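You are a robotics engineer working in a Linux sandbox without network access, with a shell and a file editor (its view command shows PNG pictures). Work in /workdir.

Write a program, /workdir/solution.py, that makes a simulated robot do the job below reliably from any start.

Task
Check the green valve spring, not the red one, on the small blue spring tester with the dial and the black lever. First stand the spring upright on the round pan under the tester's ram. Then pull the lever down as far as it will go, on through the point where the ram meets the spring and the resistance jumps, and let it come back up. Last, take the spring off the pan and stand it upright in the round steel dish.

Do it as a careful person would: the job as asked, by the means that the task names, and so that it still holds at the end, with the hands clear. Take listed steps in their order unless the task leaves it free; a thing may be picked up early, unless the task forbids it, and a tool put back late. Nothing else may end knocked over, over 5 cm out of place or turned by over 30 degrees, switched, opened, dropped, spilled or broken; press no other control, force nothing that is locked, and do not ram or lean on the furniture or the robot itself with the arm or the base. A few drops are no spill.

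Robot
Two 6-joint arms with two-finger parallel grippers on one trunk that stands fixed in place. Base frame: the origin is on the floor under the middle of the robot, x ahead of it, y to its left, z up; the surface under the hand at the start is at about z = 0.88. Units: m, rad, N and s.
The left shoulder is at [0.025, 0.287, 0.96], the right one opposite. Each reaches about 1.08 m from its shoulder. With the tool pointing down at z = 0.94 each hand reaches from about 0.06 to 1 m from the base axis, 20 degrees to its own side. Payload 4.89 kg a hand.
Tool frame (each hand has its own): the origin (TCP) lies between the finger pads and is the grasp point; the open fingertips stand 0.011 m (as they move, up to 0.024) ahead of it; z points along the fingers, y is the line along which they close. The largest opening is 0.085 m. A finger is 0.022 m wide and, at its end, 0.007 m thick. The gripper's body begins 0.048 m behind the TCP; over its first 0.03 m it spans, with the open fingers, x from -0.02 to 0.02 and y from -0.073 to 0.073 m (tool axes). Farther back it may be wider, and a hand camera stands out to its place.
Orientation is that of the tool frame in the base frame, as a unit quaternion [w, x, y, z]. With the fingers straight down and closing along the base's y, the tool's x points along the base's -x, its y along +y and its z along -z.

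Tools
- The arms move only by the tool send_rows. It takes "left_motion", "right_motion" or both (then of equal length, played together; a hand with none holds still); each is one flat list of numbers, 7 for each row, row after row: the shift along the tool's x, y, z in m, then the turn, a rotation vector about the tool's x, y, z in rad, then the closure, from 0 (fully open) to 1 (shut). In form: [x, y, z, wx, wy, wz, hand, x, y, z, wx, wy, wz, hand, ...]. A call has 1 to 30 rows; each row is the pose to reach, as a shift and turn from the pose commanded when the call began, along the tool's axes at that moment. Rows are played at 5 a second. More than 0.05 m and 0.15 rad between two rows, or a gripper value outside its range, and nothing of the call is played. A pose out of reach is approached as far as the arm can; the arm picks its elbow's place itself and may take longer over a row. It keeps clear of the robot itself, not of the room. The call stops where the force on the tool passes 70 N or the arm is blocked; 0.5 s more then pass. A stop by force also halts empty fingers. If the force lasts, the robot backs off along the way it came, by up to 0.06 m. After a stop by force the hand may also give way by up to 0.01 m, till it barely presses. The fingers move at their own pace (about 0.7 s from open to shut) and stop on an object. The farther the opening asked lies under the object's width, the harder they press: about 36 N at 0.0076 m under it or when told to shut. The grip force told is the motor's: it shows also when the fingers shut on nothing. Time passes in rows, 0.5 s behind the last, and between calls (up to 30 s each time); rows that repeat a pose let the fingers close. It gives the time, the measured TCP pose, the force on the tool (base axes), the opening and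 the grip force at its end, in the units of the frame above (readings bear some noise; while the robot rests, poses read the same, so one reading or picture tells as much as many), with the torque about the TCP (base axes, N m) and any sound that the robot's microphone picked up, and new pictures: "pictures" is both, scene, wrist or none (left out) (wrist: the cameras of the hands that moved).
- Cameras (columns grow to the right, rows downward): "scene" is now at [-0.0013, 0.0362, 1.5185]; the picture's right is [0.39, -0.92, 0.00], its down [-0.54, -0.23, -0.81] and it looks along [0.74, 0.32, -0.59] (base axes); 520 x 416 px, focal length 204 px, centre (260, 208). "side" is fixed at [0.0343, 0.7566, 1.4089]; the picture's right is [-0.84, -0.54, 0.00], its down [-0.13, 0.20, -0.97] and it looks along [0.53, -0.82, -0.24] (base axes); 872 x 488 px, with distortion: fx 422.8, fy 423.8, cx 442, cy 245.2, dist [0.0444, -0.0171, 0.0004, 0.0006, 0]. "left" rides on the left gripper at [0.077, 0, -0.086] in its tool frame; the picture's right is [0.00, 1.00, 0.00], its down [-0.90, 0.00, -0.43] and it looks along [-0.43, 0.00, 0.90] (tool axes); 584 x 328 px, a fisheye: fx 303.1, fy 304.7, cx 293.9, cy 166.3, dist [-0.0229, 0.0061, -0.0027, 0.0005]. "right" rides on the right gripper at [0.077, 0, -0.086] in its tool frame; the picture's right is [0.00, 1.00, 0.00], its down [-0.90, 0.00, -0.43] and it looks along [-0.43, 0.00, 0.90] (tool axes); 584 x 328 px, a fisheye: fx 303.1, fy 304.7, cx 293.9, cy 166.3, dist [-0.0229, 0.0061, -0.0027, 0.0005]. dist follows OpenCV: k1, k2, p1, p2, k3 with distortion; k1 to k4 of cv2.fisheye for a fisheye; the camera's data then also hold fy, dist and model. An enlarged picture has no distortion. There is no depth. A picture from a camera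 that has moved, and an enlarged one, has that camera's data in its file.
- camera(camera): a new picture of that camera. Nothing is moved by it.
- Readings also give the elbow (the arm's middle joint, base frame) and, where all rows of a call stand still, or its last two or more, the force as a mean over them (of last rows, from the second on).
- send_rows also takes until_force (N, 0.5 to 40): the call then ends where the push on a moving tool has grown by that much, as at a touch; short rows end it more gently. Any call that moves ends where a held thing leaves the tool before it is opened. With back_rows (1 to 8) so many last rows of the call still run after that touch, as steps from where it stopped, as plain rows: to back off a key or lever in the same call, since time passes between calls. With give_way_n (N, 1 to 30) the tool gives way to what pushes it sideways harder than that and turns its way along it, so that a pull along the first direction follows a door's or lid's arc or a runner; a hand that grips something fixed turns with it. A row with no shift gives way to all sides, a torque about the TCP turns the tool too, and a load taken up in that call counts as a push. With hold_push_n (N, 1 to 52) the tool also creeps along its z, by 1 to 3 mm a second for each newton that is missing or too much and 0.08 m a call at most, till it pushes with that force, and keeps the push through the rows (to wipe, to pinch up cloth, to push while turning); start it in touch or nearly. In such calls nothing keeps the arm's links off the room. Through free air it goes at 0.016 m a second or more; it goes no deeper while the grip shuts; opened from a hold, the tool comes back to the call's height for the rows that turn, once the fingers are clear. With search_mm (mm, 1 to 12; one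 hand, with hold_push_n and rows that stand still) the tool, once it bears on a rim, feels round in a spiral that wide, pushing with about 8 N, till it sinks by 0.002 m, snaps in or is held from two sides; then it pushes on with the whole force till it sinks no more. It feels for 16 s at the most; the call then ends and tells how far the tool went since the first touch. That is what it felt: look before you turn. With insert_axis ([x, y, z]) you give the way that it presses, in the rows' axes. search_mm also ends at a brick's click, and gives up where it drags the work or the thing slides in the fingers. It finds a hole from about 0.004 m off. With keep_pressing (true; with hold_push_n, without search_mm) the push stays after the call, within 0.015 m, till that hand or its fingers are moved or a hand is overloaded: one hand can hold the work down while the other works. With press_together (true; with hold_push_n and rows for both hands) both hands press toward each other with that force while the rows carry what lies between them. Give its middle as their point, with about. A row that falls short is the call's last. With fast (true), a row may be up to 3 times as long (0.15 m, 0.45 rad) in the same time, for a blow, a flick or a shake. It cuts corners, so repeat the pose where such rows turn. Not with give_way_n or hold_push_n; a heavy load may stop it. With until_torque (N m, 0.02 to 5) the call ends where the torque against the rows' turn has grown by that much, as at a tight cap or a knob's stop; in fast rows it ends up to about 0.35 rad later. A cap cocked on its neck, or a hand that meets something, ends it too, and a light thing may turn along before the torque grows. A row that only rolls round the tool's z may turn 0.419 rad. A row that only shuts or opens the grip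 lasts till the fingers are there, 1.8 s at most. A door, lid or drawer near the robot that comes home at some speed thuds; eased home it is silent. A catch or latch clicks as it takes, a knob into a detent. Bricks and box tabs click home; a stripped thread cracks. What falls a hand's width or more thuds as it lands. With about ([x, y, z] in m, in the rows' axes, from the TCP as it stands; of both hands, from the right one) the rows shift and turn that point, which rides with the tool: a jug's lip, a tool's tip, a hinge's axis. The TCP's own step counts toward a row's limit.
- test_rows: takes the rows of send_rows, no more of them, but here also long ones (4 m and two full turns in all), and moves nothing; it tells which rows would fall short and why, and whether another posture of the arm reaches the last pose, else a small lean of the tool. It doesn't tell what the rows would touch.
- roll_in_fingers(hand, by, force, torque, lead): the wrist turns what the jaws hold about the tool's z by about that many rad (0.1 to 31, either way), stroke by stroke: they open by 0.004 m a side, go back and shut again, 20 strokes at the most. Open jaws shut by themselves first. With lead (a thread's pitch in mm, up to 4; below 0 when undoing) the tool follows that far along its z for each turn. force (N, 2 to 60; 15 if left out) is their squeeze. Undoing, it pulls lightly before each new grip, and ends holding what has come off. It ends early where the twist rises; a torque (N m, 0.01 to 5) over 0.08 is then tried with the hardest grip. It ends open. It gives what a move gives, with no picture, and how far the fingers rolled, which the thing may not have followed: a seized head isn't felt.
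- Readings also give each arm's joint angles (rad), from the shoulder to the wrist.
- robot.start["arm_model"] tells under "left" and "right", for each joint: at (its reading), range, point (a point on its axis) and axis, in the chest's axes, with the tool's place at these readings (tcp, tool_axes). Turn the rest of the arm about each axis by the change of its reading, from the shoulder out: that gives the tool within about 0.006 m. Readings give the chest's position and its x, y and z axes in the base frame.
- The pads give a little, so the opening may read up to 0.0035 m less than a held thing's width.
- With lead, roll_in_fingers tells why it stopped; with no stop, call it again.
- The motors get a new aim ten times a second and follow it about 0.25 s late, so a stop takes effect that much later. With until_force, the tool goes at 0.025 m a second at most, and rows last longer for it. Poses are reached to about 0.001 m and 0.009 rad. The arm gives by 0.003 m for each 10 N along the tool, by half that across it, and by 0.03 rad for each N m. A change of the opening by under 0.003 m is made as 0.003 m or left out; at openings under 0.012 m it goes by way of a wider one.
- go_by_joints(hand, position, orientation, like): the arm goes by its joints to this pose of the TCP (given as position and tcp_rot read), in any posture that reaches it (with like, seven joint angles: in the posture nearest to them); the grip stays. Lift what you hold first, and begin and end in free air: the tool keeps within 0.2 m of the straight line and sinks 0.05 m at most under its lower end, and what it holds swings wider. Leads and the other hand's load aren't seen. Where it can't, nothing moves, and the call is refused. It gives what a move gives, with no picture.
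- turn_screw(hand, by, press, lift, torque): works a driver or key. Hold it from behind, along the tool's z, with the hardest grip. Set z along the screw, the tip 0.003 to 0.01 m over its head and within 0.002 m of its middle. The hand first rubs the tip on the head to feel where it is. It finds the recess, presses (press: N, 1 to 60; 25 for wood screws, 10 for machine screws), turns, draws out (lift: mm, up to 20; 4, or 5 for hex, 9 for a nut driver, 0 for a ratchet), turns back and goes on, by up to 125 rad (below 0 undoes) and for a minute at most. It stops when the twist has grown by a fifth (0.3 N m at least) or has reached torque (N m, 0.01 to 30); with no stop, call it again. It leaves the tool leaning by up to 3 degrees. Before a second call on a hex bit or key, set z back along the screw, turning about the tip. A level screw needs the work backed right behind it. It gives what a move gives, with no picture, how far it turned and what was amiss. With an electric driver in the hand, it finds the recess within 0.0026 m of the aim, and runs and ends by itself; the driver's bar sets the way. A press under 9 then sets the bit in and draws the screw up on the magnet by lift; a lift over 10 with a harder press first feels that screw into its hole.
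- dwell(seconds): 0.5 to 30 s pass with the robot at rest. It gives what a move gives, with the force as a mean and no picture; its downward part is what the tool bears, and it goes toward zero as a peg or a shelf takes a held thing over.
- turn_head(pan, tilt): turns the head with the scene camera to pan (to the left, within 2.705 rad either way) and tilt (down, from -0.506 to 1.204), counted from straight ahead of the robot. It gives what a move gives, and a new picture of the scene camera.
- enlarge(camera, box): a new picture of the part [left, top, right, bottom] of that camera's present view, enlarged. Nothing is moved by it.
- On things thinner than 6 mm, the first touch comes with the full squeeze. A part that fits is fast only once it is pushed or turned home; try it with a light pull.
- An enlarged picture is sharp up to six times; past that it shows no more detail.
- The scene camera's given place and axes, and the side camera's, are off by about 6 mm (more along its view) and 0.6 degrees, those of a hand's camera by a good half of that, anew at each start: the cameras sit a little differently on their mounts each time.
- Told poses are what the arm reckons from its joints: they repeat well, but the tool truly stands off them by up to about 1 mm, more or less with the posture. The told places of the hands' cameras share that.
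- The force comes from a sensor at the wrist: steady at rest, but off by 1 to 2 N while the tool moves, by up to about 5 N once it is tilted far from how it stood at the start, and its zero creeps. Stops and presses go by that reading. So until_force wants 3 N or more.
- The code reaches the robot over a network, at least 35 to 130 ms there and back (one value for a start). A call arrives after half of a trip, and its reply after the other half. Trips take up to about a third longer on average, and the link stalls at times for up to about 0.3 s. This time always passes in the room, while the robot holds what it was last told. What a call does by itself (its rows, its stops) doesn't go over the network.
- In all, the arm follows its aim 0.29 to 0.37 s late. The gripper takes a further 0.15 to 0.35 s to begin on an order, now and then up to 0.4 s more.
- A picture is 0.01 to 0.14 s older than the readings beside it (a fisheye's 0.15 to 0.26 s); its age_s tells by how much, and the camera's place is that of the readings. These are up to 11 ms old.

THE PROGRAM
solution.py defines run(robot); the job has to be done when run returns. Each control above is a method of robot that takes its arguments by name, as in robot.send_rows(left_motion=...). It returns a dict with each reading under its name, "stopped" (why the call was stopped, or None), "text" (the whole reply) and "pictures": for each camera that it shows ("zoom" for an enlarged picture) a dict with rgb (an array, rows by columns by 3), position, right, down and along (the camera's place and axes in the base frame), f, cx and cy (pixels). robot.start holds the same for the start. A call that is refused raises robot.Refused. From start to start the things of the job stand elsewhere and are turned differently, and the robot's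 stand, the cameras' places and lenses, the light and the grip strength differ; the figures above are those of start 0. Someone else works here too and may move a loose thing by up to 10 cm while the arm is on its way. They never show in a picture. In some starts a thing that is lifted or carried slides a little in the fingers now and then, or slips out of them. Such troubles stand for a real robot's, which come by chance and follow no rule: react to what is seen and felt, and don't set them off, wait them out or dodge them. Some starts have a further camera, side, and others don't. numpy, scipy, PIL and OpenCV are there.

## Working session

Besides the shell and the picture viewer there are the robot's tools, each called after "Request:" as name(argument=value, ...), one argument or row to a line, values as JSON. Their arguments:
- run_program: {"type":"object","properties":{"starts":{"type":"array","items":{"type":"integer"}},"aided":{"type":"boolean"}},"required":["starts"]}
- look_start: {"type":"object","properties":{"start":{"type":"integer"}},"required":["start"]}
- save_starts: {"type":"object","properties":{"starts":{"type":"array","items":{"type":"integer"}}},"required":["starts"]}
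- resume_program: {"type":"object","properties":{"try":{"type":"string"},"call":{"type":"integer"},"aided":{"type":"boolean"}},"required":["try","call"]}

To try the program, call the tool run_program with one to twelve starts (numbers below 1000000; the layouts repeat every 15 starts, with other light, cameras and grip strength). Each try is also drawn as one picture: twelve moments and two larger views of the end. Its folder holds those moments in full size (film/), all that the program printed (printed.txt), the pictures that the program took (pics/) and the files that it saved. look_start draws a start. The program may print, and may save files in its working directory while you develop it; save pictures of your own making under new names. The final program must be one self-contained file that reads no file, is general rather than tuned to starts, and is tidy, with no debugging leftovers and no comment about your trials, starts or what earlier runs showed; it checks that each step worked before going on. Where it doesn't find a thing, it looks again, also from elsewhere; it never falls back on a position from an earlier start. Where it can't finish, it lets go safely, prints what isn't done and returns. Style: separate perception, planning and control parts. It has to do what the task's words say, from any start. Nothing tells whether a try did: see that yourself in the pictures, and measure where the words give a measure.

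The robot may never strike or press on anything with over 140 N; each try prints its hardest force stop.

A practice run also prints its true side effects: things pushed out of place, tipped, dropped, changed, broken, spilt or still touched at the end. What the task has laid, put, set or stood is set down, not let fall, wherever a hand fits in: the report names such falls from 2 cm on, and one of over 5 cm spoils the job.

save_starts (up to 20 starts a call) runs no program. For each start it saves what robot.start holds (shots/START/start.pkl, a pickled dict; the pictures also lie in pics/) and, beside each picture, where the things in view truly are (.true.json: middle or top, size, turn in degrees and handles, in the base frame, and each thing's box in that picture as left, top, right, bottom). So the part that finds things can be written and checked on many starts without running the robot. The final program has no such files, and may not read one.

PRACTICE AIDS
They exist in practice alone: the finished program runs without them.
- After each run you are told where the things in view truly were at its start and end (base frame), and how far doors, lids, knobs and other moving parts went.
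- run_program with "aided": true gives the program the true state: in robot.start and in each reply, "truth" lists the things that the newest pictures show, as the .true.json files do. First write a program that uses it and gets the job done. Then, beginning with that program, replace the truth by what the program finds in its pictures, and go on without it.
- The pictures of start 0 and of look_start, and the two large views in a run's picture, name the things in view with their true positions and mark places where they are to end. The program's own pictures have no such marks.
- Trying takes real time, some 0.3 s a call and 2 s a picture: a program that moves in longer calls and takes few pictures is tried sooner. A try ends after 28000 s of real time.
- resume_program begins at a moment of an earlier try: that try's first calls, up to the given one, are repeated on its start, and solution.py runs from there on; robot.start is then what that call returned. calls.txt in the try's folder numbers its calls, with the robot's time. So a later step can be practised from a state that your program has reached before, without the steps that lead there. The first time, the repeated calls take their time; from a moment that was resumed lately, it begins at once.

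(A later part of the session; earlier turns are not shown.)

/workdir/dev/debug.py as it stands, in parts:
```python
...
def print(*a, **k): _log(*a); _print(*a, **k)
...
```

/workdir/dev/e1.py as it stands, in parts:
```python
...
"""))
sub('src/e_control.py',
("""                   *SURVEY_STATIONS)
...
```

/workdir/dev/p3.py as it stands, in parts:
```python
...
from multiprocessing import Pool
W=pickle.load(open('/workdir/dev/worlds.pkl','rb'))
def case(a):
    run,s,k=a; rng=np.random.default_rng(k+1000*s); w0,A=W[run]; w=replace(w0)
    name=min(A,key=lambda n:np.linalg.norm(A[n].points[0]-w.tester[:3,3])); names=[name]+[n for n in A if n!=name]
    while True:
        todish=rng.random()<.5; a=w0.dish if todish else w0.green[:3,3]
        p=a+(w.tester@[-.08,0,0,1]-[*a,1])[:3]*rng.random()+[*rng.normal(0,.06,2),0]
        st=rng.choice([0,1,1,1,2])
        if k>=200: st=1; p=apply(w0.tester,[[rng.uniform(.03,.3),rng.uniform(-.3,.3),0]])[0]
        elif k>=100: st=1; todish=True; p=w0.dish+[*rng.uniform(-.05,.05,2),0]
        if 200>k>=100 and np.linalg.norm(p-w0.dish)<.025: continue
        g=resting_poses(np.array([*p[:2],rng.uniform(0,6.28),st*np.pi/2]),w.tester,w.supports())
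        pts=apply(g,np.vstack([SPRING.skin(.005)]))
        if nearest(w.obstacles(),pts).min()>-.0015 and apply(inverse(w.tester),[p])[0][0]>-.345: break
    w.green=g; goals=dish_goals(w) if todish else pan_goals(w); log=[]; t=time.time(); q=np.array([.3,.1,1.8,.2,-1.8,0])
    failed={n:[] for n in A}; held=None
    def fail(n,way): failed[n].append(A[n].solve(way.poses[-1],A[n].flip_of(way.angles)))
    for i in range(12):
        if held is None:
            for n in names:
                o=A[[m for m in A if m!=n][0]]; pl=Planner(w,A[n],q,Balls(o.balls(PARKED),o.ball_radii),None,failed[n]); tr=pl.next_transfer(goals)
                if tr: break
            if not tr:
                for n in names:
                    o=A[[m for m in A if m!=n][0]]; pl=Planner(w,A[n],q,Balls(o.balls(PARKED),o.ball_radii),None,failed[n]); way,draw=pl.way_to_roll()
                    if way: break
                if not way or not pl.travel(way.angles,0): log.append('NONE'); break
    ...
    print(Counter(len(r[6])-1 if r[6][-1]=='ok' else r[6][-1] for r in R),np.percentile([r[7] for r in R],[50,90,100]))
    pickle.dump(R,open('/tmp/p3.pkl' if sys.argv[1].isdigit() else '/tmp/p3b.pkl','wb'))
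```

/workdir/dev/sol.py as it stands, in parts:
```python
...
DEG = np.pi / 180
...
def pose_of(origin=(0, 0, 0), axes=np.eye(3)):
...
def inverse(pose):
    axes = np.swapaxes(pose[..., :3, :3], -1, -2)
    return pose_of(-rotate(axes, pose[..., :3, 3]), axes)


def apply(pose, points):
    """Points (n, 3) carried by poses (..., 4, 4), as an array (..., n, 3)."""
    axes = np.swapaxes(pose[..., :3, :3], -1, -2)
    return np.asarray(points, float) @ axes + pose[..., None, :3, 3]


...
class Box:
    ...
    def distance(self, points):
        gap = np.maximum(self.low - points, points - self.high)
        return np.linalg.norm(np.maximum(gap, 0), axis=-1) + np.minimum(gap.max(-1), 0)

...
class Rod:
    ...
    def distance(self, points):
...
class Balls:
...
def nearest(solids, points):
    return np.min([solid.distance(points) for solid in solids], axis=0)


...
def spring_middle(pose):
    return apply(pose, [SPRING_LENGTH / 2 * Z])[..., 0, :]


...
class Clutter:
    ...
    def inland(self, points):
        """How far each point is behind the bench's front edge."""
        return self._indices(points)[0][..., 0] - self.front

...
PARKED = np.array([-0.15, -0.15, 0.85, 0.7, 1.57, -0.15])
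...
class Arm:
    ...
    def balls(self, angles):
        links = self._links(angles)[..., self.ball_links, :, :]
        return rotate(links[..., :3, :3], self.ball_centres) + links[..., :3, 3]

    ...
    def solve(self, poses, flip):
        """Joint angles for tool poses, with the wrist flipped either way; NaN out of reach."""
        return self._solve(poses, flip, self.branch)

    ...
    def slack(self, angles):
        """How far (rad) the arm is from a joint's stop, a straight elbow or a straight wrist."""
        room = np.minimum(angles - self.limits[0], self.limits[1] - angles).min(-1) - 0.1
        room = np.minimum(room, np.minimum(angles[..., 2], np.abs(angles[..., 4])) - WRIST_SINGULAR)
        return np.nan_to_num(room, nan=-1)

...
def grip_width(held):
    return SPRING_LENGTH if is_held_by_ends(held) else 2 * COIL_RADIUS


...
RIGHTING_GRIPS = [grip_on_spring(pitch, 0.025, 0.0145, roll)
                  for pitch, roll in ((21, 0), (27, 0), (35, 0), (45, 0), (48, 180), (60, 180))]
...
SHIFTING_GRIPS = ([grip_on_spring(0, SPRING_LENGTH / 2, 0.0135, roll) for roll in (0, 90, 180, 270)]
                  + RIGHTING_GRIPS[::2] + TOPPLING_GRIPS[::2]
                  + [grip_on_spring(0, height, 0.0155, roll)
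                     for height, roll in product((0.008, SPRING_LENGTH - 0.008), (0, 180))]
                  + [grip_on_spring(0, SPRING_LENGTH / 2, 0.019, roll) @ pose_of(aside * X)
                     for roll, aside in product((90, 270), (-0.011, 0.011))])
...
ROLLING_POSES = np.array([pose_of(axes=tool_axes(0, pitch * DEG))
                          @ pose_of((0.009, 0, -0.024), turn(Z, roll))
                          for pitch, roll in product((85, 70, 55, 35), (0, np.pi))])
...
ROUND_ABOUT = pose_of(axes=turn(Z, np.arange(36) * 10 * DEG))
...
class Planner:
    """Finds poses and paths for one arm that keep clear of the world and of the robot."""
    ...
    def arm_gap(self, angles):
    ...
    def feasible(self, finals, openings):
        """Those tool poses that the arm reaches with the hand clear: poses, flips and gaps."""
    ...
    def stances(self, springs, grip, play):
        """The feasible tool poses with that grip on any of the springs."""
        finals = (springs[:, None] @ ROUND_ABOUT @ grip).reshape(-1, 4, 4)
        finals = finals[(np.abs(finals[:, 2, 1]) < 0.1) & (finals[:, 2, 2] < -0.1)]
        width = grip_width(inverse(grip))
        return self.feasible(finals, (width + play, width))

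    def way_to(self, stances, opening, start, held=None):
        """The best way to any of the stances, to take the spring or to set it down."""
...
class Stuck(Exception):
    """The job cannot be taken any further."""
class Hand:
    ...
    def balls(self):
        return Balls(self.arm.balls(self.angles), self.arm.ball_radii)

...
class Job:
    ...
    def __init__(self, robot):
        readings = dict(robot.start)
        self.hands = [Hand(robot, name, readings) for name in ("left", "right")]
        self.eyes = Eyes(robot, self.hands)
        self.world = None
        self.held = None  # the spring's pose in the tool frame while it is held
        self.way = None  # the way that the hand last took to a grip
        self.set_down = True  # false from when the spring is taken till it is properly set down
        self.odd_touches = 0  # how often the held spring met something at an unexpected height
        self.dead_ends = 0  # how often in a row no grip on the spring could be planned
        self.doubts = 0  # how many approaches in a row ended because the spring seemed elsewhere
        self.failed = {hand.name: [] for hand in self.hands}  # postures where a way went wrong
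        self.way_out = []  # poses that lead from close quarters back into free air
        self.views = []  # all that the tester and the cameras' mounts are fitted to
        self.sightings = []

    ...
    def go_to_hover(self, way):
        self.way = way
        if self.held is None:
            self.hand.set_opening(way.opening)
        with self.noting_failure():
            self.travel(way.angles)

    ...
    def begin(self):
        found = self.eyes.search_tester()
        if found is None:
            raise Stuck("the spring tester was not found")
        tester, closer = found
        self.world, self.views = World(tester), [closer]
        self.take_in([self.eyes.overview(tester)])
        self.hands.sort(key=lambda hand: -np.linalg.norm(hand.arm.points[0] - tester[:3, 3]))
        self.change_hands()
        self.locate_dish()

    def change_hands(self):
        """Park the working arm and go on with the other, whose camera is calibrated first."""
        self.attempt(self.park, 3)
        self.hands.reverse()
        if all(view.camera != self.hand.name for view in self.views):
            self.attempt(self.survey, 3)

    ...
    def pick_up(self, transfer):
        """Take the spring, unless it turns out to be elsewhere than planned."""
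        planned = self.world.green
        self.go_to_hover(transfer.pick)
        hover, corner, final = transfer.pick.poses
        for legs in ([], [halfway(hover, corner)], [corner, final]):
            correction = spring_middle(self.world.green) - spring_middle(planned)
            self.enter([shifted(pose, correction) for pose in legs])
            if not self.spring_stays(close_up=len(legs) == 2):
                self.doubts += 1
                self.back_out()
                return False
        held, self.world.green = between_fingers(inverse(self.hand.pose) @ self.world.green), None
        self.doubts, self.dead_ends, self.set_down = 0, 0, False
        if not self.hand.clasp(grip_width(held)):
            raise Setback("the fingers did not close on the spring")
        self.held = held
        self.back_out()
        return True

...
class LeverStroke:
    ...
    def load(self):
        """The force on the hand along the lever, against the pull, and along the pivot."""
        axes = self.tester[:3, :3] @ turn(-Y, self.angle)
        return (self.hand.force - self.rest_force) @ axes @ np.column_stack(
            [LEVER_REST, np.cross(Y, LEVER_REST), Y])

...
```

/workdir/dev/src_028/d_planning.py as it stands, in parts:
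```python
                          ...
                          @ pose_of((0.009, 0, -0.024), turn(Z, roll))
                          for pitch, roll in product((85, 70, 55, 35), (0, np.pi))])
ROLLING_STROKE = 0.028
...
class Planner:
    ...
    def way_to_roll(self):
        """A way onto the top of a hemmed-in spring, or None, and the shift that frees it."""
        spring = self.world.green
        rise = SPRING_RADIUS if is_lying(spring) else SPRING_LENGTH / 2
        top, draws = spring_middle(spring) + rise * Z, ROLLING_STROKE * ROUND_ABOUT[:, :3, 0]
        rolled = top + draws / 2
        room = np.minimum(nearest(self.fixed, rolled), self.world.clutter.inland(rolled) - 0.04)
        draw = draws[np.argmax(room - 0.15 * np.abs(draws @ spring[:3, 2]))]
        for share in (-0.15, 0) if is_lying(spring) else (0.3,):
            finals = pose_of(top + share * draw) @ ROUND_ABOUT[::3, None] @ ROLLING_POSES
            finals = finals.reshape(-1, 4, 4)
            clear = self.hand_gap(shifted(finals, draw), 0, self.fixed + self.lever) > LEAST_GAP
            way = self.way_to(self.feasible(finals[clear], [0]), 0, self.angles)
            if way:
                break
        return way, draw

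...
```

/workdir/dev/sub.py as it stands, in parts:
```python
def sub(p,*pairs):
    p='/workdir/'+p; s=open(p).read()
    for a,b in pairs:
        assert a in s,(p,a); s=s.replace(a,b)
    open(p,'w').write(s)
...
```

```bash
cd /workdir/dev; cat > b4.py <<'E'
from util import *
W=pickle.load(open('worlds.pkl','rb')); R=pickle.load(open('/tmp/p3b.pkl','rb'))
for r in R:
    if (r[0],r[1]) not in [(0,201),(5,201),(1,200),(11,200),(14,200),(2,200)]: continue
    w,A=W[r[0]]; w=replace(w,green=r[-1]); print(r[:5], spring_middle(w.green))
    for n in A:
        o=A[[m for m in A if m!=n][0]]; pl=Planner(w,A[n],np.array([.3,.1,1.8,.2,-1.8,0]),Balls(o.balls(PARKED),o.ball_radii)); out=[]
        for grip in RIGHTING_GRIPS+SHIFTING_GRIPS:
            finals=(w.green[None][:,None]@ROUND_ABOUT@grip).reshape(-1,4,4); finals=finals[(np.abs(finals[:,2,1])<.1)&(finals[:,2,2]<-.1)]
            reach=sum((A[n].slack(A[n].solve(finals,f))>0).sum() for f in (1,-1))
            st=pl.stances(w.green[None],grip,.01)
            way=len(st[0]) and pl.way_to(st,grip_width(inverse(grip))+.01,pl.angles)
            out.append('%d/%d/%d/%d'%(len(finals),reach,len(st[0]),bool(way)))
        print(' ',n,' '.join(out))
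E
time python b4.py
```

```text
(0, 201, 1, array([ 0.17 , -0.209,  0.018]), -164) [ 0.8735 -0.1107  0.8992]
  left 1/0/0/0 1/1/0/0 1/1/0/0 1/1/0/0 1/1/0/0 1/1/0/0 1/0/0/0 17/6/2/0 1/0/0/0 17/6/3/0 1/0/0/0 1/1/0/0 1/1/0/0 1/0/0/0 1/0/0/0 1/0/0/0 1/0/0/0 1/0/0/0 1/0/0/0 1/0/0/0 17/6/3/0 17/7/2/0 17/7/2/0 17/6/4/0
  right 1/1/1/0 1/1/0/0 1/1/0/0 1/1/0/0 1/1/0/0 1/1/0/0 1/1/1/0 17/12/6/0 1/0/0/0 17/12/4/0 1/1/1/0 1/1/0/0 1/1/0/0 1/0/0/0 1/0/0/0 1/0/0/0 1/1/1/0 1/0/0/0 1/1/1/0 1/0/0/0 17/12/5/0 17/11/5/0 17/11/3/0 17/12/3/0
(1, 200, 1, array([ 0.127, -0.114,  0.018]), -127) [ 0.8827 -0.1642  0.9003]
  left 1/0/0/0 1/0/0/0 1/0/0/0 1/0/0/0 1/0/0/0 1/0/0/0 1/0/0/0 17/6/0/0 1/0/0/0 17/2/0/0 1/0/0/0 1/0/0/0 1/0/0/0 1/0/0/0 1/0/0/0 1/0/0/0 1/0/0/0 1/0/0/0 1/0/0/0 1/0/0/0 17/6/0/0 17/6/0/0 17/2/0/0 17/2/0/0
  right 1/1/1/0 1/1/1/0 1/1/1/0 1/1/1/0 1/2/2/0 1/2/0/0 1/1/1/0 17/12/3/0 1/1/1/0 17/12/3/0 1/1/1/0 1/1/1/0 1/2/2/0 1/0/0/0 1/0/0/0 1/0/0/0 1/1/0/0 1/1/0/0 1/1/1/0 1/1/1/0 17/11/3/0 17/12/2/0 17/12/2/0 17/11/3/0
(2, 200, 1, array([ 0.217, -0.29 ,  0.018]), -50) [ 0.972  -0.3392  0.9013]
  left 1/0/0/0 1/0/0/0 1/0/0/0 1/0/0/0 1/0/0/0 1/0/0/0 1/0/0/0 17/0/0/0 1/0/0/0 17/0/0/0 1/0/0/0 1/0/0/0 1/0/0/0 1/0/0/0 1/0/0/0 1/0/0/0 1/0/0/0 1/0/0/0 1/0/0/0 1/0/0/0 17/0/0/0 17/0/0/0 17/0/0/0 17/0/0/0
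  right 1/0/0/0 1/0/0/0 1/0/0/0 1/0/0/0 1/0/0/0 1/0/0/0 1/0/0/0 17/10/0/0 1/0/0/0 17/10/0/0 1/0/0/0 1/0/0/0 1/0/0/0 1/1/0/0 1/1/0/0 1/1/0/0 1/0/0/0 1/0/0/0 1/0/0/0 1/0/0/0 17/10/0/0 17/11/0/0 17/11/0/0 17/10/0/0
(5, 201, 1, array([ 0.097, -0.233,  0.018]), 175) [ 0.7989 -0.1327  0.9004]
  left 1/1/0/0 1/1/0/0 1/1/0/0 1/1/0/0 1/1/0/0 1/2/0/0 1/0/0/0 17/6/4/0 1/0/0/0 17/6/4/0 1/1/0/0 1/1/0/0 1/1/0/0 1/0/0/0 1/0/0/0 1/0/0/0 1/0/0/0 1/0/0/0 1/0/0/0 1/0/0/0 17/6/4/0 17/7/3/0 17/7/2/0 17/6/4/0
  right 1/1/0/0 1/1/0/0 1/2/0/0 1/2/0/0 1/2/0/0 1/2/0/0 1/1/0/0 17/12/5/0 1/1/0/0 17/12/3/0 1/1/0/0 1/2/0/0 1/2/0/0 1/1/0/0 1/0/0/0 1/0/0/0 1/1/0/0 1/1/0/0 1/1/0/0 1/1/0/0 17/12/4/0 17/12/4/0 17/12/2/0 17/12/2/0
(11, 200, 1, array([0.155, 0.136, 0.018]), -153) [0.9098 0.0869 0.9001]
  left 1/1/1/0 1/1/1/0 1/1/0/0 1/1/0/0 1/1/0/0 1/1/0/0 1/0/0/0 17/9/2/0 1/0/0/0 17/9/2/0 1/1/1/0 1/1/0/0 1/1/0/0 1/0/0/0 1/0/0/0 1/0/0/0 1/0/0/0 1/0/0/0 1/0/0/0 1/0/0/0 17/9/2/0 17/10/1/0 17/10/2/0 17/9/3/0
  right 1/1/1/0 1/1/1/0 1/1/0/0 1/1/0/0 1/0/0/0 1/0/0/0 1/0/0/0 17/0/0/0 1/0/0/0 17/0/0/0 1/1/1/0 1/1/0/0 1/0/0/0 1/0/0/0 1/0/0/0 1/0/0/0 1/0/0/0 1/0/0/0 1/0/0/0 1/0/0/0 17/0/0/0 17/0/0/0 17/0/0/0 17/0/0/0
(14, 200, 1, array([0.214, 0.229, 0.018]), 28) [0.9685 0.1807 0.9004]
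  left 1/0/0/0 1/0/0/0 1/0/0/0 1/0/0/0 1/0/0/0 1/0/0/0 1/0/0/0 17/7/0/0 1/0/0/0 17/7/0/0 1/0/0/0 1/0/0/0 1/0/0/0 1/1/0/0 1/1/0/0 1/1/0/0 1/0/0/0 1/0/0/0 1/0/0/0 1/0/0/0 17/7/0/0 17/7/0/0 17/7/0/0 17/7/0/0
  right 1/0/0/0 1/0/0/0 1/0/0/0 1/0/0/0 1/0/0/0 1/0/0/0 1/0/0/0 17/0/0/0 1/0/0/0 17/0/0/0 1/0/0/0 1/0/0/0 1/0/0/0 1/0/0/0 1/0/0/0 1/0/0/0 1/0/0/0 1/0/0/0 1/0/0/0 1/0/0/0 17/0/0/0 17/0/0/0 17/0/0/0 17/0/0/0
real	0m2.862s
user	0m2.791s
sys	0m0.108s
```

```bash
cd /workdir/dev; cat > b5.py <<'E'
from util import *
W=pickle.load(open('worlds.pkl','rb')); R=pickle.load(open('/tmp/p3b.pkl','rb'))
for r in R:
    if (r[0],r[1]) not in [(0,201),(5,201),(1,200),(11,200)]: continue
    w,A=W[r[0]]; w=replace(w,green=r[-1]); print(r[:5], spring_middle(w.green))
    for n in A:
        a=A[n]; o=A[[m for m in A if m!=n][0]]; pl=Planner(w,A[n],np.array([.3,.1,1.8,.2,-1.8,0]),Balls(o.balls(PARKED),o.ball_radii)); out=[]
        for gi,grip in enumerate(RIGHTING_GRIPS+SHIFTING_GRIPS[:4]):
            f,fl,g=pl.stances(w.green[None],grip,.01)
            for F,FL,G in zip(f,fl,g):
                q=a.solve(F,FL); c=a.balls(q); m=(a.ball_links>=2)&(a.ball_links<5)
                gs=[(s.distance(c[m])-a.ball_radii[m]) for s in pl.fixed+pl.lever]
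                k=np.argmin([x.min() for x in gs]); j=gs[k].argmin()
                print('  ',n,gi,'pitch %d'%(np.arcsin(-F[2,2])/DEG),'flip',FL,'hand %.3f arm %.3f'%(G,pl.arm_gap(q)),type((pl.fixed+pl.lever)[k]).__name__,k,'%.3f'%gs[k].min(),'link',a.ball_links[m][j],apply(inverse(w.tester),[c[m][j]])[0].round(2),'slack %.2f'%a.slack(q))
E
time python b5.py
```

```text
(0, 201, 1, array([ 0.17 , -0.209,  0.018]), -164) [ 0.8735 -0.1107  0.8992]
   left 7 pitch 60 flip 1 hand 0.007 arm -0.040 Group 0 -0.040 link 3 [0.07 0.02 0.21] slack 0.26
   left 7 pitch 50 flip 1 hand 0.005 arm -0.050 Group 0 -0.050 link 4 [ 0.01 -0.02  0.16] slack 0.46
   left 9 pitch 60 flip 1 hand 0.007 arm -0.040 Group 0 -0.040 link 3 [0.07 0.02 0.21] slack 0.26
   left 9 pitch 50 flip 1 hand 0.006 arm -0.050 Group 0 -0.050 link 4 [ 0.01 -0.02  0.16] slack 0.46
   left 9 pitch 40 flip 1 hand 0.006 arm -0.049 Group 0 -0.049 link 4 [ 0.09 -0.01  0.17] slack 0.55
   right 0 pitch 69 flip 1 hand 0.005 arm -0.045 Clutter 4 -0.045 link 2 [-0.02 -0.39  0.24] slack 0.84
   right 6 pitch 90 flip 1 hand 0.010 arm -0.045 Clutter 4 -0.045 link 2 [ 0.06 -0.36  0.28] slack 0.27
   right 7 pitch 90 flip 1 hand 0.012 arm -0.045 Clutter 4 -0.045 link 2 [ 0.06 -0.36  0.28] slack 0.27
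   right 7 pitch 79 flip 1 hand 0.010 arm -0.045 Clutter 4 -0.045 link 2 [-0.02 -0.35  0.27] slack 0.23
   right 7 pitch 70 flip 1 hand 0.008 arm -0.046 Clutter 4 -0.046 link 2 [ 0.05 -0.29  0.26] slack 0.18
   right 7 pitch 60 flip 1 hand 0.007 arm -0.047 Clutter 4 -0.047 link 2 [-0.02 -0.28  0.25] slack 0.12
   right 7 pitch 50 flip 1 hand 0.005 arm -0.035 Group 0 -0.035 link 4 [ 0.12 -0.03  0.24] slack 0.04
   right 7 pitch 79 flip 1 hand 0.004 arm -0.045 Clutter 4 -0.045 link 2 [-0.01 -0.41  0.28] slack 0.30
   right 9 pitch 79 flip 1 hand 0.008 arm -0.045 Clutter 4 -0.045 link 2 [-0.02 -0.35  0.27] slack 0.23
   right 9 pitch 70 flip 1 hand 0.008 arm -0.046 Clutter 4 -0.046 link 2 [ 0.05 -0.29  0.26] slack 0.18
   right 9 pitch 60 flip 1 hand 0.007 arm -0.047 Clutter 4 -0.047 link 2 [-0.02 -0.28  0.25] slack 0.12
   right 9 pitch 50 flip 1 hand 0.006 arm -0.035 Group 0 -0.035 link 4 [ 0.12 -0.03  0.24] slack 0.05
(1, 200, 1, array([ 0.127, -0.114,  0.018]), -127) [ 0.8827 -0.1642  0.9003]
   right 0 pitch 69 flip 1 hand 0.007 arm -0.045 Clutter 5 -0.045 link 2 [-0.02 -0.32  0.23] slack 0.80
   right 1 pitch 63 flip 1 hand 0.006 arm -0.050 Clutter 5 -0.050 link 2 [-0.03 -0.34  0.22] slack 0.89
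   right 2 pitch 55 flip 1 hand 0.006 arm -0.045 Clutter 5 -0.045 link 2 [-0.05 -0.36  0.19] slack 0.80
   right 3 pitch 45 flip 1 hand 0.005 arm -0.042 Clutter 5 -0.042 link 3 [-0.07 -0.29  0.15] slack 0.66
   right 4 pitch 42 flip 1 hand 0.005 arm -0.045 Clutter 5 -0.045 link 4 [-0.   -0.28  0.21] slack 0.58
   right 4 pitch 42 flip -1 hand 0.005 arm -0.045 Clutter 5 -0.045 link 2 [-0.03 -0.39  0.24] slack 0.03
   right 6 pitch 90 flip 1 hand 0.005 arm -0.047 Clutter 5 -0.047 link 3 [ 0.05 -0.28  0.27] slack 0.34
   right 7 pitch 90 flip 1 hand 0.007 arm -0.047 Clutter 5 -0.047 link 3 [ 0.05 -0.28  0.27] slack 0.33
   right 7 pitch 79 flip 1 hand 0.005 arm -0.022 Clutter 5 -0.022 link 3 [ 0.02 -0.26  0.26] slack 0.52
   right 7 pitch 79 flip 1 hand 0.007 arm -0.049 Clutter 5 -0.049 link 2 [-0.   -0.29  0.28] slack 0.04
   right 8 pitch 90 flip 1 hand 0.005 arm -0.047 Clutter 5 -0.047 link 3 [ 0.05 -0.28  0.27] slack 0.33
   right 9 pitch 90 flip 1 hand 0.007 arm -0.047 Clutter 5 -0.047 link 3 [ 0.05 -0.28  0.27] slack 0.33
   right 9 pitch 79 flip 1 hand 0.005 arm -0.022 Clutter 5 -0.022 link 3 [ 0.02 -0.26  0.26] slack 0.52
   right 9 pitch 79 flip 1 hand 0.007 arm -0.049 Clutter 5 -0.049 link 2 [-0.   -0.29  0.28] slack 0.04
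(5, 201, 1, array([ 0.097, -0.233,  0.018]), 175) [ 0.7989 -0.1327  0.9004]
   left 7 pitch 70 flip 1 hand 0.008 arm -0.077 Group 0 -0.077 link 3 [0.06 0.   0.25] slack 0.23
   left 7 pitch 60 flip 1 hand 0.007 arm -0.055 Group 0 -0.055 link 3 [0.04 0.   0.22] slack 0.41
   left 7 pitch 50 flip 1 hand 0.006 arm -0.030 Group 0 -0.030 link 3 [ 0.03 -0.    0.19] slack 0.53
   left 7 pitch 40 flip 1 hand 0.006 arm -0.051 Group 0 -0.051 link 4 [ 0.02 -0.01  0.16] slack 0.42
   left 9 pitch 70 flip 1 hand 0.006 arm -0.076 Group 0 -0.076 link 3 [0.06 0.   0.25] slack 0.24
   left 9 pitch 60 flip 1 hand 0.007 arm -0.055 Group 0 -0.055 link 3 [0.04 0.   0.22] slack 0.41
   left 9 pitch 50 flip 1 hand 0.006 arm -0.030 Group 0 -0.030 link 3 [ 0.03 -0.    0.19] slack 0.53
   left 9 pitch 40 flip 1 hand 0.006 arm -0.051 Group 0 -0.051 link 4 [ 0.02 -0.01  0.16] slack 0.42
   right 7 pitch 90 flip 1 hand 0.006 arm -0.045 Clutter 4 -0.045 link 2 [-0.01 -0.39  0.28] slack 0.74
   right 7 pitch 79 flip 1 hand 0.010 arm -0.045 Clutter 4 -0.045 link 2 [-0.   -0.35  0.28] slack 0.63
   right 7 pitch 70 flip 1 hand 0.008 arm -0.049 Clutter 4 -0.049 link 2 [-0.03 -0.32  0.28] slack 0.51
   right 7 pitch 60 flip 1 hand 0.007 arm -0.040 Clutter 4 -0.040 link 2 [-0.01 -0.29  0.27] slack 0.37
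   right 7 pitch 50 flip 1 hand 0.006 arm -0.026 Group 0 -0.026 link 4 [ 0.11 -0.05  0.24] slack 0.20
   right 9 pitch 70 flip 1 hand 0.006 arm -0.049 Clutter 4 -0.049 link 2 [-0.03 -0.32  0.28] slack 0.51
   right 9 pitch 60 flip 1 hand 0.007 arm -0.040 Clutter 4 -0.040 link 2 [-0.01 -0.29  0.27] slack 0.37
   right 9 pitch 50 flip 1 hand 0.006 arm -0.026 Group 0 -0.026 link 4 [ 0.11 -0.05  0.24] slack 0.20
(11, 200, 1, array([0.155, 0.136, 0.018]), -153) [0.9098 0.0869 0.9001]
   left 0 pitch 69 flip 1 hand 0.007 arm -0.043 Clutter 4 -0.043 link 3 [0.03 0.27 0.23] slack 0.44
   left 1 pitch 63 flip 1 hand 0.005 arm -0.040 Clutter 4 -0.040 link 3 [0.01 0.26 0.21] slack 0.54
   left 7 pitch 79 flip 1 hand 0.010 arm -0.045 Clutter 4 -0.045 link 2 [0.02 0.33 0.26] slack 0.20
   left 7 pitch 70 flip 1 hand 0.004 arm -0.045 Clutter 4 -0.045 link 2 [0.04 0.36 0.24] slack 0.46
   left 9 pitch 79 flip 1 hand 0.010 arm -0.045 Clutter 4 -0.045 link 2 [0.02 0.33 0.26] slack 0.20
   left 9 pitch 70 flip 1 hand 0.008 arm -0.045 Clutter 4 -0.045 link 2 [0.04 0.35 0.24] slack 0.46
   right 0 pitch 69 flip 1 hand 0.007 arm -0.053 Group 0 -0.053 link 3 [0.   0.02 0.22] slack 0.02
   right 1 pitch 63 flip 1 hand 0.005 arm -0.035 Group 0 -0.035 link 3 [-0.   -0.02  0.2 ] slack 0.28
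real	0m1.174s
user	0m1.266s
sys	0m0.091s
```

```bash
cd /workdir/dev; cat > e2.py <<'E'
from sub import *
sub('src/d_planning.py',("product((85, 70, 55, 35), (0, np.pi))","product((85, 70, 55, 35, 16), (0, np.pi))"),
("""        room = np.minimum(nearest(self.fixed, rolled), self.world.clutter.inland(rolled) - 0.04)
""","""        inland = self.world.clutter.inland(rolled)
        room = np.minimum(nearest(self.fixed, rolled), inland - 0.04) - np.maximum(inland - 0.36, 0)
"""))
sub('dev/p3.py',("[[rng.uniform(.03,.3),rng.uniform(-.3,.3),0]]","[[rng.uniform(.05,.22),rng.choice([-1,1])*rng.uniform(.11,.27),0]]"),("range(12):\n        if held","range(12 if k<200 else 3):\n        if held"))
E
python e2.py; cd ..; ./build.sh; cd dev; time python p3.py "[(s,k) for s in range(15) for k in (200,)]" v
```

```text
0 200 1 [0.144 0.194 0.018] 134 False ['NONE'] 14
1 200 1 [ 0.111 -0.16   0.018] -127 False ['NONE'] 17
2 200 1 [ 0.082 -0.209  0.018] 34 False ['roll35/7', 'roll35/8', 'roll35/8'] 60
3 200 1 [0.142 0.185 0.018] -28 False ['NONE'] 16
4 200 1 [0.181 0.186 0.018] -1 False ['NONE'] 16
5 200 1 [0.102 0.212 0.018] 60 True ['roll35/-3', 'roll35/-2', 'roll35/0'] 52
6 200 1 [ 0.206 -0.161  0.018] -7 False ['NONE'] 7
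7 200 1 [0.142 0.206 0.018] -6 False ['NONE'] 10
8 200 1 [0.212 0.197 0.018] -15 True ['NONE'] 14
9 200 1 [0.069 0.112 0.018] 178 False ['NONE'] 20
10 200 1 [ 0.077 -0.233  0.018] -87 True ['NONE'] 15
11 200 1 [0.208 0.127 0.018] -143 True ['NONE'] 17
12 200 1 [0.109 0.216 0.018] 14 False ['roll35/6', 'roll35/6', 'roll35/5'] 45
13 200 1 [0.217 0.115 0.018] 88 False ['NONE'] 18
14 200 1 [ 0.166 -0.251  0.018] 28 False ['NONE'] 12
Counter({'NONE': 12, 'roll35/8': 1, 'roll35/0': 1, 'roll35/5': 1}) [16.  49.2 60. ]
real	2m47.906s
user	5m9.535s
sys	0m16.699s
```

```bash
cd /workdir/dev; cat > b6.py <<'E'
from util import *
W=pickle.load(open('worlds.pkl','rb')); R=pickle.load(open('/tmp/p3b.pkl','rb'))
for r in R:
    if r[0] not in (0,1,10,14): continue
    w,A=W[r[0]]; w=replace(w,green=r[-1]); print(r[:5], spring_middle(w.green))
    for n in A:
        a=A[n]; o=A[[m for m in A if m!=n][0]]; pl=Planner(w,A[n],np.array([.3,.1,1.8,.2,-1.8,0]),Balls(o.balls(PARKED),o.ball_radii)); out=[]
        top=spring_middle(w.green)+.018*Z
        finals=(pose_of(top)@ROUND_ABOUT[::1,None]@ROLLING_POSES).reshape(-1,4,4)
        f,fl,g=pl.feasible(finals,[0]); rows=[]
        for F,FL,G in zip(f,fl,g):
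                q=a.solve(F,FL); c=a.balls(q); m=(a.ball_links>=2)&(a.ball_links<5)
                gs=[(s.distance(c[m])-a.ball_radii[m]) for s in pl.fixed+pl.lever]
                k=np.argmin([x.min() for x in gs]); j=gs[k].argmin()
                rows.append((pl.arm_gap(q),'   %s pitch %d head %d flip %d hand %.3f arm %.3f'%(n,np.arcsin(-F[2,2])/DEG,np.arctan2(F[1,2],F[0,2])/DEG,FL,G,pl.arm_gap(q)),type((pl.fixed+pl.lever)[k]).__name__,k,'link',a.ball_links[m][j],apply(inverse(w.tester),[c[m][j]])[0].round(2),'slack %.2f'%a.slack(q),q.round(1)))
        for x in sorted(rows,key=lambda x:-x[0])[:4]: print(*x[1:])
E
time python b6.py
```

```text
(0, 200, 1, array([0.144, 0.194, 0.018]), 134) [0.8495 0.293  0.8992]
   left pitch 35 head 29 flip 1 hand 0.031 arm 0.011 Group 0 link 4 [-0.06  0.07  0.21] slack 0.25 [ 0.2  0.7  1.6  3.2  2.1 -2.7]
   left pitch 35 head 29 flip 1 hand 0.027 arm 0.011 Group 0 link 4 [-0.06  0.07  0.21] slack 0.75 [0.2 0.7 1.6 3.2 2.1 0.4]
   left pitch 35 head 19 flip 1 hand 0.023 arm 0.008 Group 1 link 4 [-0.14  0.13  0.09] slack 0.92 [0.1 0.7 1.7 3.3 1.9 0.3]
   left pitch 35 head 19 flip 1 hand 0.023 arm 0.008 Group 1 link 4 [-0.14  0.13  0.09] slack 0.09 [ 0.1  0.7  1.7  3.3  1.9 -2.9]
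   right pitch 35 head 29 flip 1 hand 0.027 arm -0.019 Group 0 link 2 [-0.01 -0.05  0.11] slack 0.22 [0.6 1.3 0.5 2.8 1.7 0.1]
   right pitch 35 head 19 flip 1 hand 0.023 arm -0.019 Group 0 link 2 [-0.02 -0.02  0.12] slack 0.00 [ 0.7  1.3  0.4  2.7  1.8 -3. ]
   right pitch 35 head 19 flip 1 hand 0.023 arm -0.020 Group 0 link 2 [-0.02 -0.02  0.12] slack 0.09 [0.7 1.3 0.4 2.7 1.8 0.2]
   right pitch 35 head 40 flip 1 hand 0.018 arm -0.030 Group 0 link 4 [-0.04  0.04  0.21] slack 0.27 [ 0.6  1.3  0.6  2.8  1.5 -0.1]
(1, 200, 1, array([ 0.111, -0.16 ,  0.018]), -127) [ 0.8667 -0.2097  0.9003]
   left pitch 35 head -30 flip 1 hand 0.004 arm -0.002 Group 0 link 3 [-0.06  0.08  0.11] slack 0.54 [0.5 1.1 0.8 2.9 1.6 0. ]
   left pitch 35 head -10 flip 1 hand 0.016 arm -0.004 Group 0 link 3 [-0.06  0.04  0.12] slack 0.08 [ 0.6  1.2  0.7  2.8  1.9 -2.9]
   left pitch 35 head -10 flip 1 hand 0.016 arm -0.004 Group 0 link 3 [-0.06  0.04  0.12] slack 0.38 [0.6 1.2 0.7 2.8 1.9 0.3]
   left pitch 35 head -19 flip 1 hand 0.010 arm -0.005 Group 0 link 2 [-0.07  0.05  0.11] slack 0.48 [0.6 1.1 0.8 2.9 1.8 0.1]
   right pitch 35 head -19 flip 1 hand 0.010 arm 0.013 Clutter 5 link 3 [-0.11 -0.25  0.12] slack 0.83 [0.2 0.8 1.5 3.2 2.  0.4]
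   right pitch 35 head -19 flip 1 hand 0.010 arm 0.013 Clutter 5 link 3 [-0.11 -0.25  0.12] slack 0.17 [ 0.2  0.8  1.5  3.2  2.  -2.8]
   right pitch 35 head 19 flip 1 hand 0.027 arm 0.009 Group 2 link 4 [-0.17 -0.23  0.09] slack 0.02 [0.  0.7 1.7 3.3 1.3 2.9]
   right pitch 35 head 19 flip 1 hand 0.027 arm 0.009 Group 2 link 4 [-0.17 -0.23  0.09] slack 0.99 [ 0.   0.7  1.7  3.3  1.3 -0.2]
(10, 200, 1, array([ 0.077, -0.233,  0.018]), -87) [ 0.832  -0.281   0.8991]
   left pitch 35 head -10 flip 1 hand 0.011 arm 0.001 Group 2 link 4 [-0.19 -0.14  0.1 ] slack 0.14 [ 0.7  1.3  0.4  2.6  2.  -2.8]
   left pitch 35 head -10 flip 1 hand 0.011 arm 0.001 Group 2 link 4 [-0.19 -0.14  0.1 ] slack 0.14 [0.7 1.3 0.4 2.6 2.  0.3]
   left pitch 35 head -50 flip 1 hand 0.034 arm -0.004 Group 0 link 2 [-0.04  0.07  0.12] slack 0.01 [0.5 1.2 0.7 2.8 1.3 2.9]
   left pitch 35 head -50 flip 1 hand 0.027 arm -0.004 Group 0 link 2 [-0.04  0.07  0.12] slack 0.43 [ 0.5  1.2  0.7  2.8  1.3 -0.2]
   right pitch 35 head -10 flip 1 hand 0.011 arm 0.034 Group 2 link 4 [-0.21 -0.2   0.09] slack 0.99 [0.1 0.7 1.8 3.4 1.8 0.1]
   right pitch 55 head -19 flip 1 hand 0.006 arm 0.020 Clutter 4 link 3 [-0.13 -0.35  0.21] slack 1.05 [0.1 0.6 1.6 2.7 1.8 0.4]
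   right pitch 55 head -19 flip 1 hand 0.006 arm 0.020 Clutter 4 link 3 [-0.13 -0.35  0.21] slack 0.18 [ 0.1  0.6  1.6  2.7  1.8 -2.8]
   right pitch 35 head -40 flip 1 hand 0.034 arm 0.015 Group 2 link 4 [-0.18 -0.12  0.11] slack 0.46 [ 0.2  0.7  1.6  3.   2.3 -2.5]
(14, 200, 1, array([ 0.166, -0.251,  0.018]), 28) [ 0.9231 -0.3     0.9004]
   right pitch 35 head -50 flip 1 hand 0.027 arm -0.022 Group 0 link 4 [ 0.01 -0.07  0.21] slack 0.49 [0.2 0.9 1.1 2.7 2.4 0.8]
   right pitch 35 head -50 flip 1 hand 0.029 arm -0.022 Group 0 link 4 [ 0.01 -0.07  0.21] slack 0.49 [ 0.2  0.9  1.1  2.7  2.4 -2.3]
   right pitch 16 head -30 flip -1 hand 0.008 arm -0.026 Clutter 4 link 3 [ 0.01 -0.27  0.21] slack 0.63 [ 0.2  0.9  1.  -0.  -2.2  0.2]
   right pitch 35 head -80 flip 1 hand 0.027 arm -0.030 Group 0 link 4 [ 0.13 -0.02  0.21] slack 0.22 [0.2 1.2 0.5 1.6 2.5 1.7]
real	0m2.952s
user	0m2.873s
sys	0m0.191s
```

```bash
cd /workdir/dev; cat > e3.py <<'E'
from sub import *
sub('src/d_planning.py',("product((85, 70, 55, 35, 16), (0, np.pi))","product((85, 70, 55, 44, 33), (0, np.pi))"),("ROUND_ABOUT[::3, None]","ROUND_ABOUT[:, None]"))
E
python e3.py; cd ..; ./dbg.sh; cd dev; time python p3.py "[(s,k) for s in range(15) for k in (200,)]" v
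```

```text
0 200 1 [0.144 0.194 0.018] 134 False ['roll44/4', 'roll44/8', 'roll44/8'] 42
1 200 1 [ 0.111 -0.16   0.018] -127 False ['roll44/1', 'roll44/8', 'roll44/8'] 49
2 200 1 [ 0.082 -0.209  0.018] 34 False ['roll44/8', 'roll44/9', 'roll44/9'] 55
3 200 1 [0.142 0.185 0.018] -28 False ['NONE'] 15
4 200 1 [0.181 0.186 0.018] -1 False ['NONE'] 15
5 200 1 [0.102 0.212 0.018] 60 True ['roll44/7', 'roll55/6', 'roll44/7'] 52
6 200 1 [ 0.206 -0.161  0.018] -7 False ['NONE'] 9
7 200 1 [0.142 0.206 0.018] -6 False ['NONE'] 11
8 200 1 [0.212 0.197 0.018] -15 True ['NONE'] 14
9 200 1 [0.069 0.112 0.018] 178 False ['roll44/7', 'roll44/7', 'roll44/8'] 68
10 200 1 [ 0.077 -0.233  0.018] -87 True ['roll44/8', 'roll44/8', 'roll44/9'] 45
11 200 1 [0.208 0.127 0.018] -143 True ['NONE'] 19
12 200 1 [0.109 0.216 0.018] 14 False ['roll44/1', 'roll33/5', 'roll33/6'] 47
13 200 1 [0.217 0.115 0.018] 88 False ['NONE'] 22
14 200 1 [ 0.166 -0.251  0.018] 28 False ['NONE'] 13
Counter({'NONE': 8, 'roll44/8': 3, 'roll44/9': 2, 'roll44/7': 1, 'roll33/6': 1}) [22.  53.8 68. ]
real	4m2.462s
user	7m14.687s
sys	0m17.772s
```

Request:
resume_program(
  try="028_start148",
  call=104,
)

```text
start 148: the program ran to its end; ended at 1581 s after 388 calls; force stops 0; side effects: valve spring tipped; spring tester lever was not taken as far as it goes; picture: runs/029_start148/film.png
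truly, at the start (base frame, m): valve spring middle [0.535, -0.256, 0.897], turned -72.0 degrees; spring tester pan top [0.755, -0.05, 0.965], turned -90.0 degrees; spring tester lever middle [0.696, -0.096, 1.235], turned to -0.0 degrees (shut 0.0, open 75.0); parts dish top [0.557, 0.171, 0.894], turned 66.0 degrees
truly, at the end (base frame, m): valve spring middle [0.945, -0.237, 0.897], turned -18.0 degrees; spring tester pan top [0.755, -0.05, 0.965], turned -90.0 degrees; spring tester lever middle [0.696, -0.096, 1.235], turned to -0.0 degrees (shut 0.0, open 75.0); parts dish top [0.557, 0.171, 0.894], turned 66.0 degrees
truly, parts that move: spring tester lever turns from 0 (shut) to 75 (open) degrees: -0 at the start, -0 to -0 on the way, -0 at the end; spring tester ram slides from 0 (shut) to 40 (open) mm: 0 at the start, 0 to 0 on the way, 0 at the end; first spring retainer slides from 0 (shut) to 16 (open) mm: -0 at the start, -0 to 10.4 on the way, -0 at the end; second spring retainer slides from 0 (shut) to 16 (open) mm: -0 at the start, -0 to -0 on the way, -0 at the end; bearing heater lid turns from 0 (shut) to 100 (open) degrees: -0 at the start, -0 to -0 on the way, -0 at the end; bearing heater switch turns from 0 (shut) to 90 (open) degrees: 0 at the start, 0 to 0 on the way, 0 at the end; spark test button slides from 0 (shut) to 4 (open) mm: -0 at the start, -0 to -0 on the way, -0 at the end; spark plug tester switch turns from 0 (shut) to 90 (open) degrees: 0 at the start, 0 to 0 on the way, 0 at the end
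Stopped: too many setbacks. Not done: stand the green spring on the pan; pull the lever and let it come back up; stand the spring in the dish; take the hand away
```

```bash
cd /workdir; ls runs | tail -3; grep -v "aim\|travel" runs/029_start148/log.txt | cut -c1-180 | sed -n 1,70p
```

```text
028_start148
028_start149
029_start148
[  3 262.3]  see#3 scene G (array([ 0.917, -0.234,  0.899]), 0) R [ 0.6   -0.393  0.898] D [0.56  0.174 0.895]
[ 22 284.9] pads [-1.2488  1.8684  2.1924] 0.9
[ 22 284.9]  see#10 scene G - R - D [0.559 0.17  0.896]
[ 22 284.9]  see#14 scene G - R - D [0.558 0.171 0.896]
[ 22 284.9]  see#18 scene G - R [ 0.59  -0.388  0.899] D [0.558 0.17  0.896]
[ 22 284.9]  see#22 scene G - R - D [0.558 0.171 0.896]
[ 22 284.9]  see#9 right G - R - D -
[ 22 284.9]  see#13 right G (array([ 0.911, -0.216,  0.9  ]), 0) R - D -
[ 22 284.9]  see#17 right G (array([ 0.915, -0.216,  0.9  ]), 0) R [ 0.588 -0.388  0.899] D [0.555 0.174 0.896]
[ 22 284.9]  see#21 right G (array([ 0.943, -0.236,  0.9  ]), 0) R [0.764 0.437 0.9  ] D [0.558 0.171 0.896]
[ 22 284.9] survey True right tester [ 0.7553 -0.051   0.8822] yaw 0.08 mount [-0.0015  0.0019  0.0019  0.0018 -0.0062  0.0023]
[ 22 284.9] transfer 10.5s None
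[ 22 284.9] roll 0.5s None [-0.0276  0.0049  0.    ]
[ 43 332.1] pads [1.5685 3.3093 4.628 ] 0.93
[ 43 332.1]  see#31 scene G - R [ 0.59  -0.388  0.899] D -
[ 43 332.1]  see#35 scene G - R [ 0.59  -0.389  0.899] D [0.554 0.175 0.896]
[ 43 332.1]  see#39 scene G - R [ 0.59  -0.388  0.899] D [0.56  0.169 0.896]
[ 43 332.1]  see#43 scene G - R [ 0.59  -0.389  0.899] D -
[ 43 332.1]  see#30 left G - R [ 0.59  -0.385  0.899] D -
[ 43 332.1]  see#34 left G (array([ 0.934, -0.227,  0.9  ]), 0) R [ 0.59  -0.386  0.899] D -
[ 43 332.1]  see#38 left G (array([ 0.958, -0.227,  0.899]), 1) R [ 0.59  -0.386  0.899] D -
[ 43 332.1]  see#42 left G - R [ 0.591 -0.386  0.899] D -
[ 43 332.1] survey True left tester [ 0.7557 -0.0493  0.8822] yaw -0.02 mount [ 0.0017  0.0035  0.0043 -0.0054  0.0026 -0.0032]
[ 44 332.1]  see#44 left G (array([ 0.934, -0.23 ,  0.9  ]), 0) R - D -
[ 44 332.1] transfer 4.0s None
[ 44 332.1] roll 0.4s None [-0.0263  0.0096  0.    ]
[ 48 365.6]  see#48 right G (array([ 0.944, -0.236,  0.9  ]), 0) R [ 0.591 -0.387  0.899] D -
[ 53 383.1]  see#53 right G (array([ 0.945, -0.234,  0.9  ]), 0) R - D -
[ 53 383.1] transfer 10.3s None
[ 53 383.1] roll 0.6s None [-0.0276  0.0049  0.    ]
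[ 58 410.9]  see#58 left G - R - D [0.562 0.177 0.896]
[ 59 410.9]  see#59 left G - R [ 0.594 -0.386  0.899] D [0.56  0.174 0.896]
[ 60 410.9]  see#60 scene G - R [ 0.589 -0.388  0.899] D [0.557 0.174 0.896]
[ 64 426.2]  see#64 left G - R - D -
[ 65 426.2]  see#65 left G - R [ 0.59  -0.386  0.899] D [0.554 0.174 0.896]
[ 66 426.2]  see#66 scene G - R [ 0.589 -0.388  0.899] D [0.556 0.169 0.896]
[ 68 433.0]  see#68 left G (array([ 0.948, -0.219,  0.9  ]), 0) R [ 0.589 -0.385  0.899] D -
[ 68 433.0] transfer 4.6s None
[ 68 433.0] roll 0.5s None [-0.0276  0.0049  0.    ]
[ 72 450.8]  see#72 right G (array([ 0.944, -0.236,  0.9  ]), 0) R [ 0.59  -0.386  0.899] D -
[ 77 469.1]  see#77 right G (array([ 0.944, -0.236,  0.9  ]), 0) R - D -
[ 77 469.1] transfer 11.2s None
[ 77 469.1] roll 0.7s None [-0.0276  0.0049  0.    ]
[ 83 500.5]  see#83 left G - R - D [0.559 0.175 0.896]
[ 84 500.5]  see#84 left G - R [ 0.594 -0.386  0.899] D [0.56  0.175 0.896]
[ 85 500.5]  see#85 scene G - R [ 0.589 -0.388  0.899] D [0.556 0.174 0.896]
[ 89 516.7]  see#89 left G - R - D -
[ 90 516.7]  see#90 left G - R [ 0.59  -0.385  0.899] D [0.555 0.169 0.896]
[ 91 516.7]  see#91 scene G - R [ 0.589 -0.387  0.899] D [0.557 0.169 0.896]
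[ 93 523.6]  see#93 left G (array([ 0.949, -0.219,  0.9  ]), 0) R [ 0.589 -0.385  0.899] D -
[ 93 523.6] transfer 4.7s None
[ 93 523.6] roll 0.5s None [-0.0276  0.0049  0.    ]
[ 97 541.8]  see#97 right G (array([ 0.945, -0.237,  0.9  ]), 0) R [ 0.59  -0.387  0.899] D -
[102 558.8]  see#102 right G (array([ 0.942, -0.233,  0.9  ]), 0) R - D -
[102 558.8] transfer 11.9s None
[102 558.8] roll 0.7s None [-0.0276  0.0049  0.    ]
[107 587.9]  see#107 left G - R - D [0.559 0.175 0.896]
[108 587.9]  see#108 left G - R [ 0.594 -0.386  0.899] D [0.56  0.175 0.896]
[109 587.9]  see#109 scene G - R [ 0.589 -0.387  0.899] D [0.557 0.174 0.896]
[113 603.7]  see#113 left G - R - D -
[114 603.7]  see#114 left G - R [ 0.59  -0.386  0.899] D [0.555 0.169 0.896]
[115 603.7]  see#115 scene G - R [ 0.589 -0.387  0.899] D [0.557 0.169 0.896]
[117 610.5]  see#117 left G (array([ 0.947, -0.219,  0.9  ]), 0) R [ 0.589 -0.385  0.899] D -
[117 610.5] transfer 4.2s None
[117 610.5] roll 0.5s None [-0.0276  0.0049  0.    ]
[121 627.6]  see#121 right G (array([ 0.944, -0.237,  0.9  ]), 0) R [ 0.591 -0.386  0.899] D -
[126 645.5]  see#126 right G (array([ 0.944, -0.236,  0.9  ]), 0) R - D -
[126 645.5] transfer 12.1s None
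[126 645.5] roll 0.7s None [-0.0276  0.0049  0.    ]
[131 675.3]  see#131 left G - R - D [0.559 0.175 0.896]
```

```bash
cd /workdir/dev; cat > e4.py <<'E'
from sub import *
sub('src/e_control.py',
("""        self.doubts = 0  # how""","""        self.swaps = 0  # how often in a row the arms were changed without getting at the spring
        self.doubts = 0  # how"""),
("""            self.change_hands()
            self.world.green = None
            return
        self.go_to_hover(way)
""","""            self.swaps += 1
            if self.swaps > 4:
                raise Stuck("neither arm can get at the spring where it is")
            self.change_hands()
            self.world.green = None
            return
        self.swaps = 0
        self.go_to_hover(way)
"""),
("self.doubts, self.dead_ends, self.set_down = 0, 0, False","self.doubts, self.dead_ends, self.swaps, self.set_down = 0, 0, 0, False"))
E
python e4.py; cd ..; ./dbg.sh; awk 'length>100' dev/sol.py; python -m pyflakes dev/sol.py 2>&1 | head
```

```text
python3.13: No module named pyflakes
```

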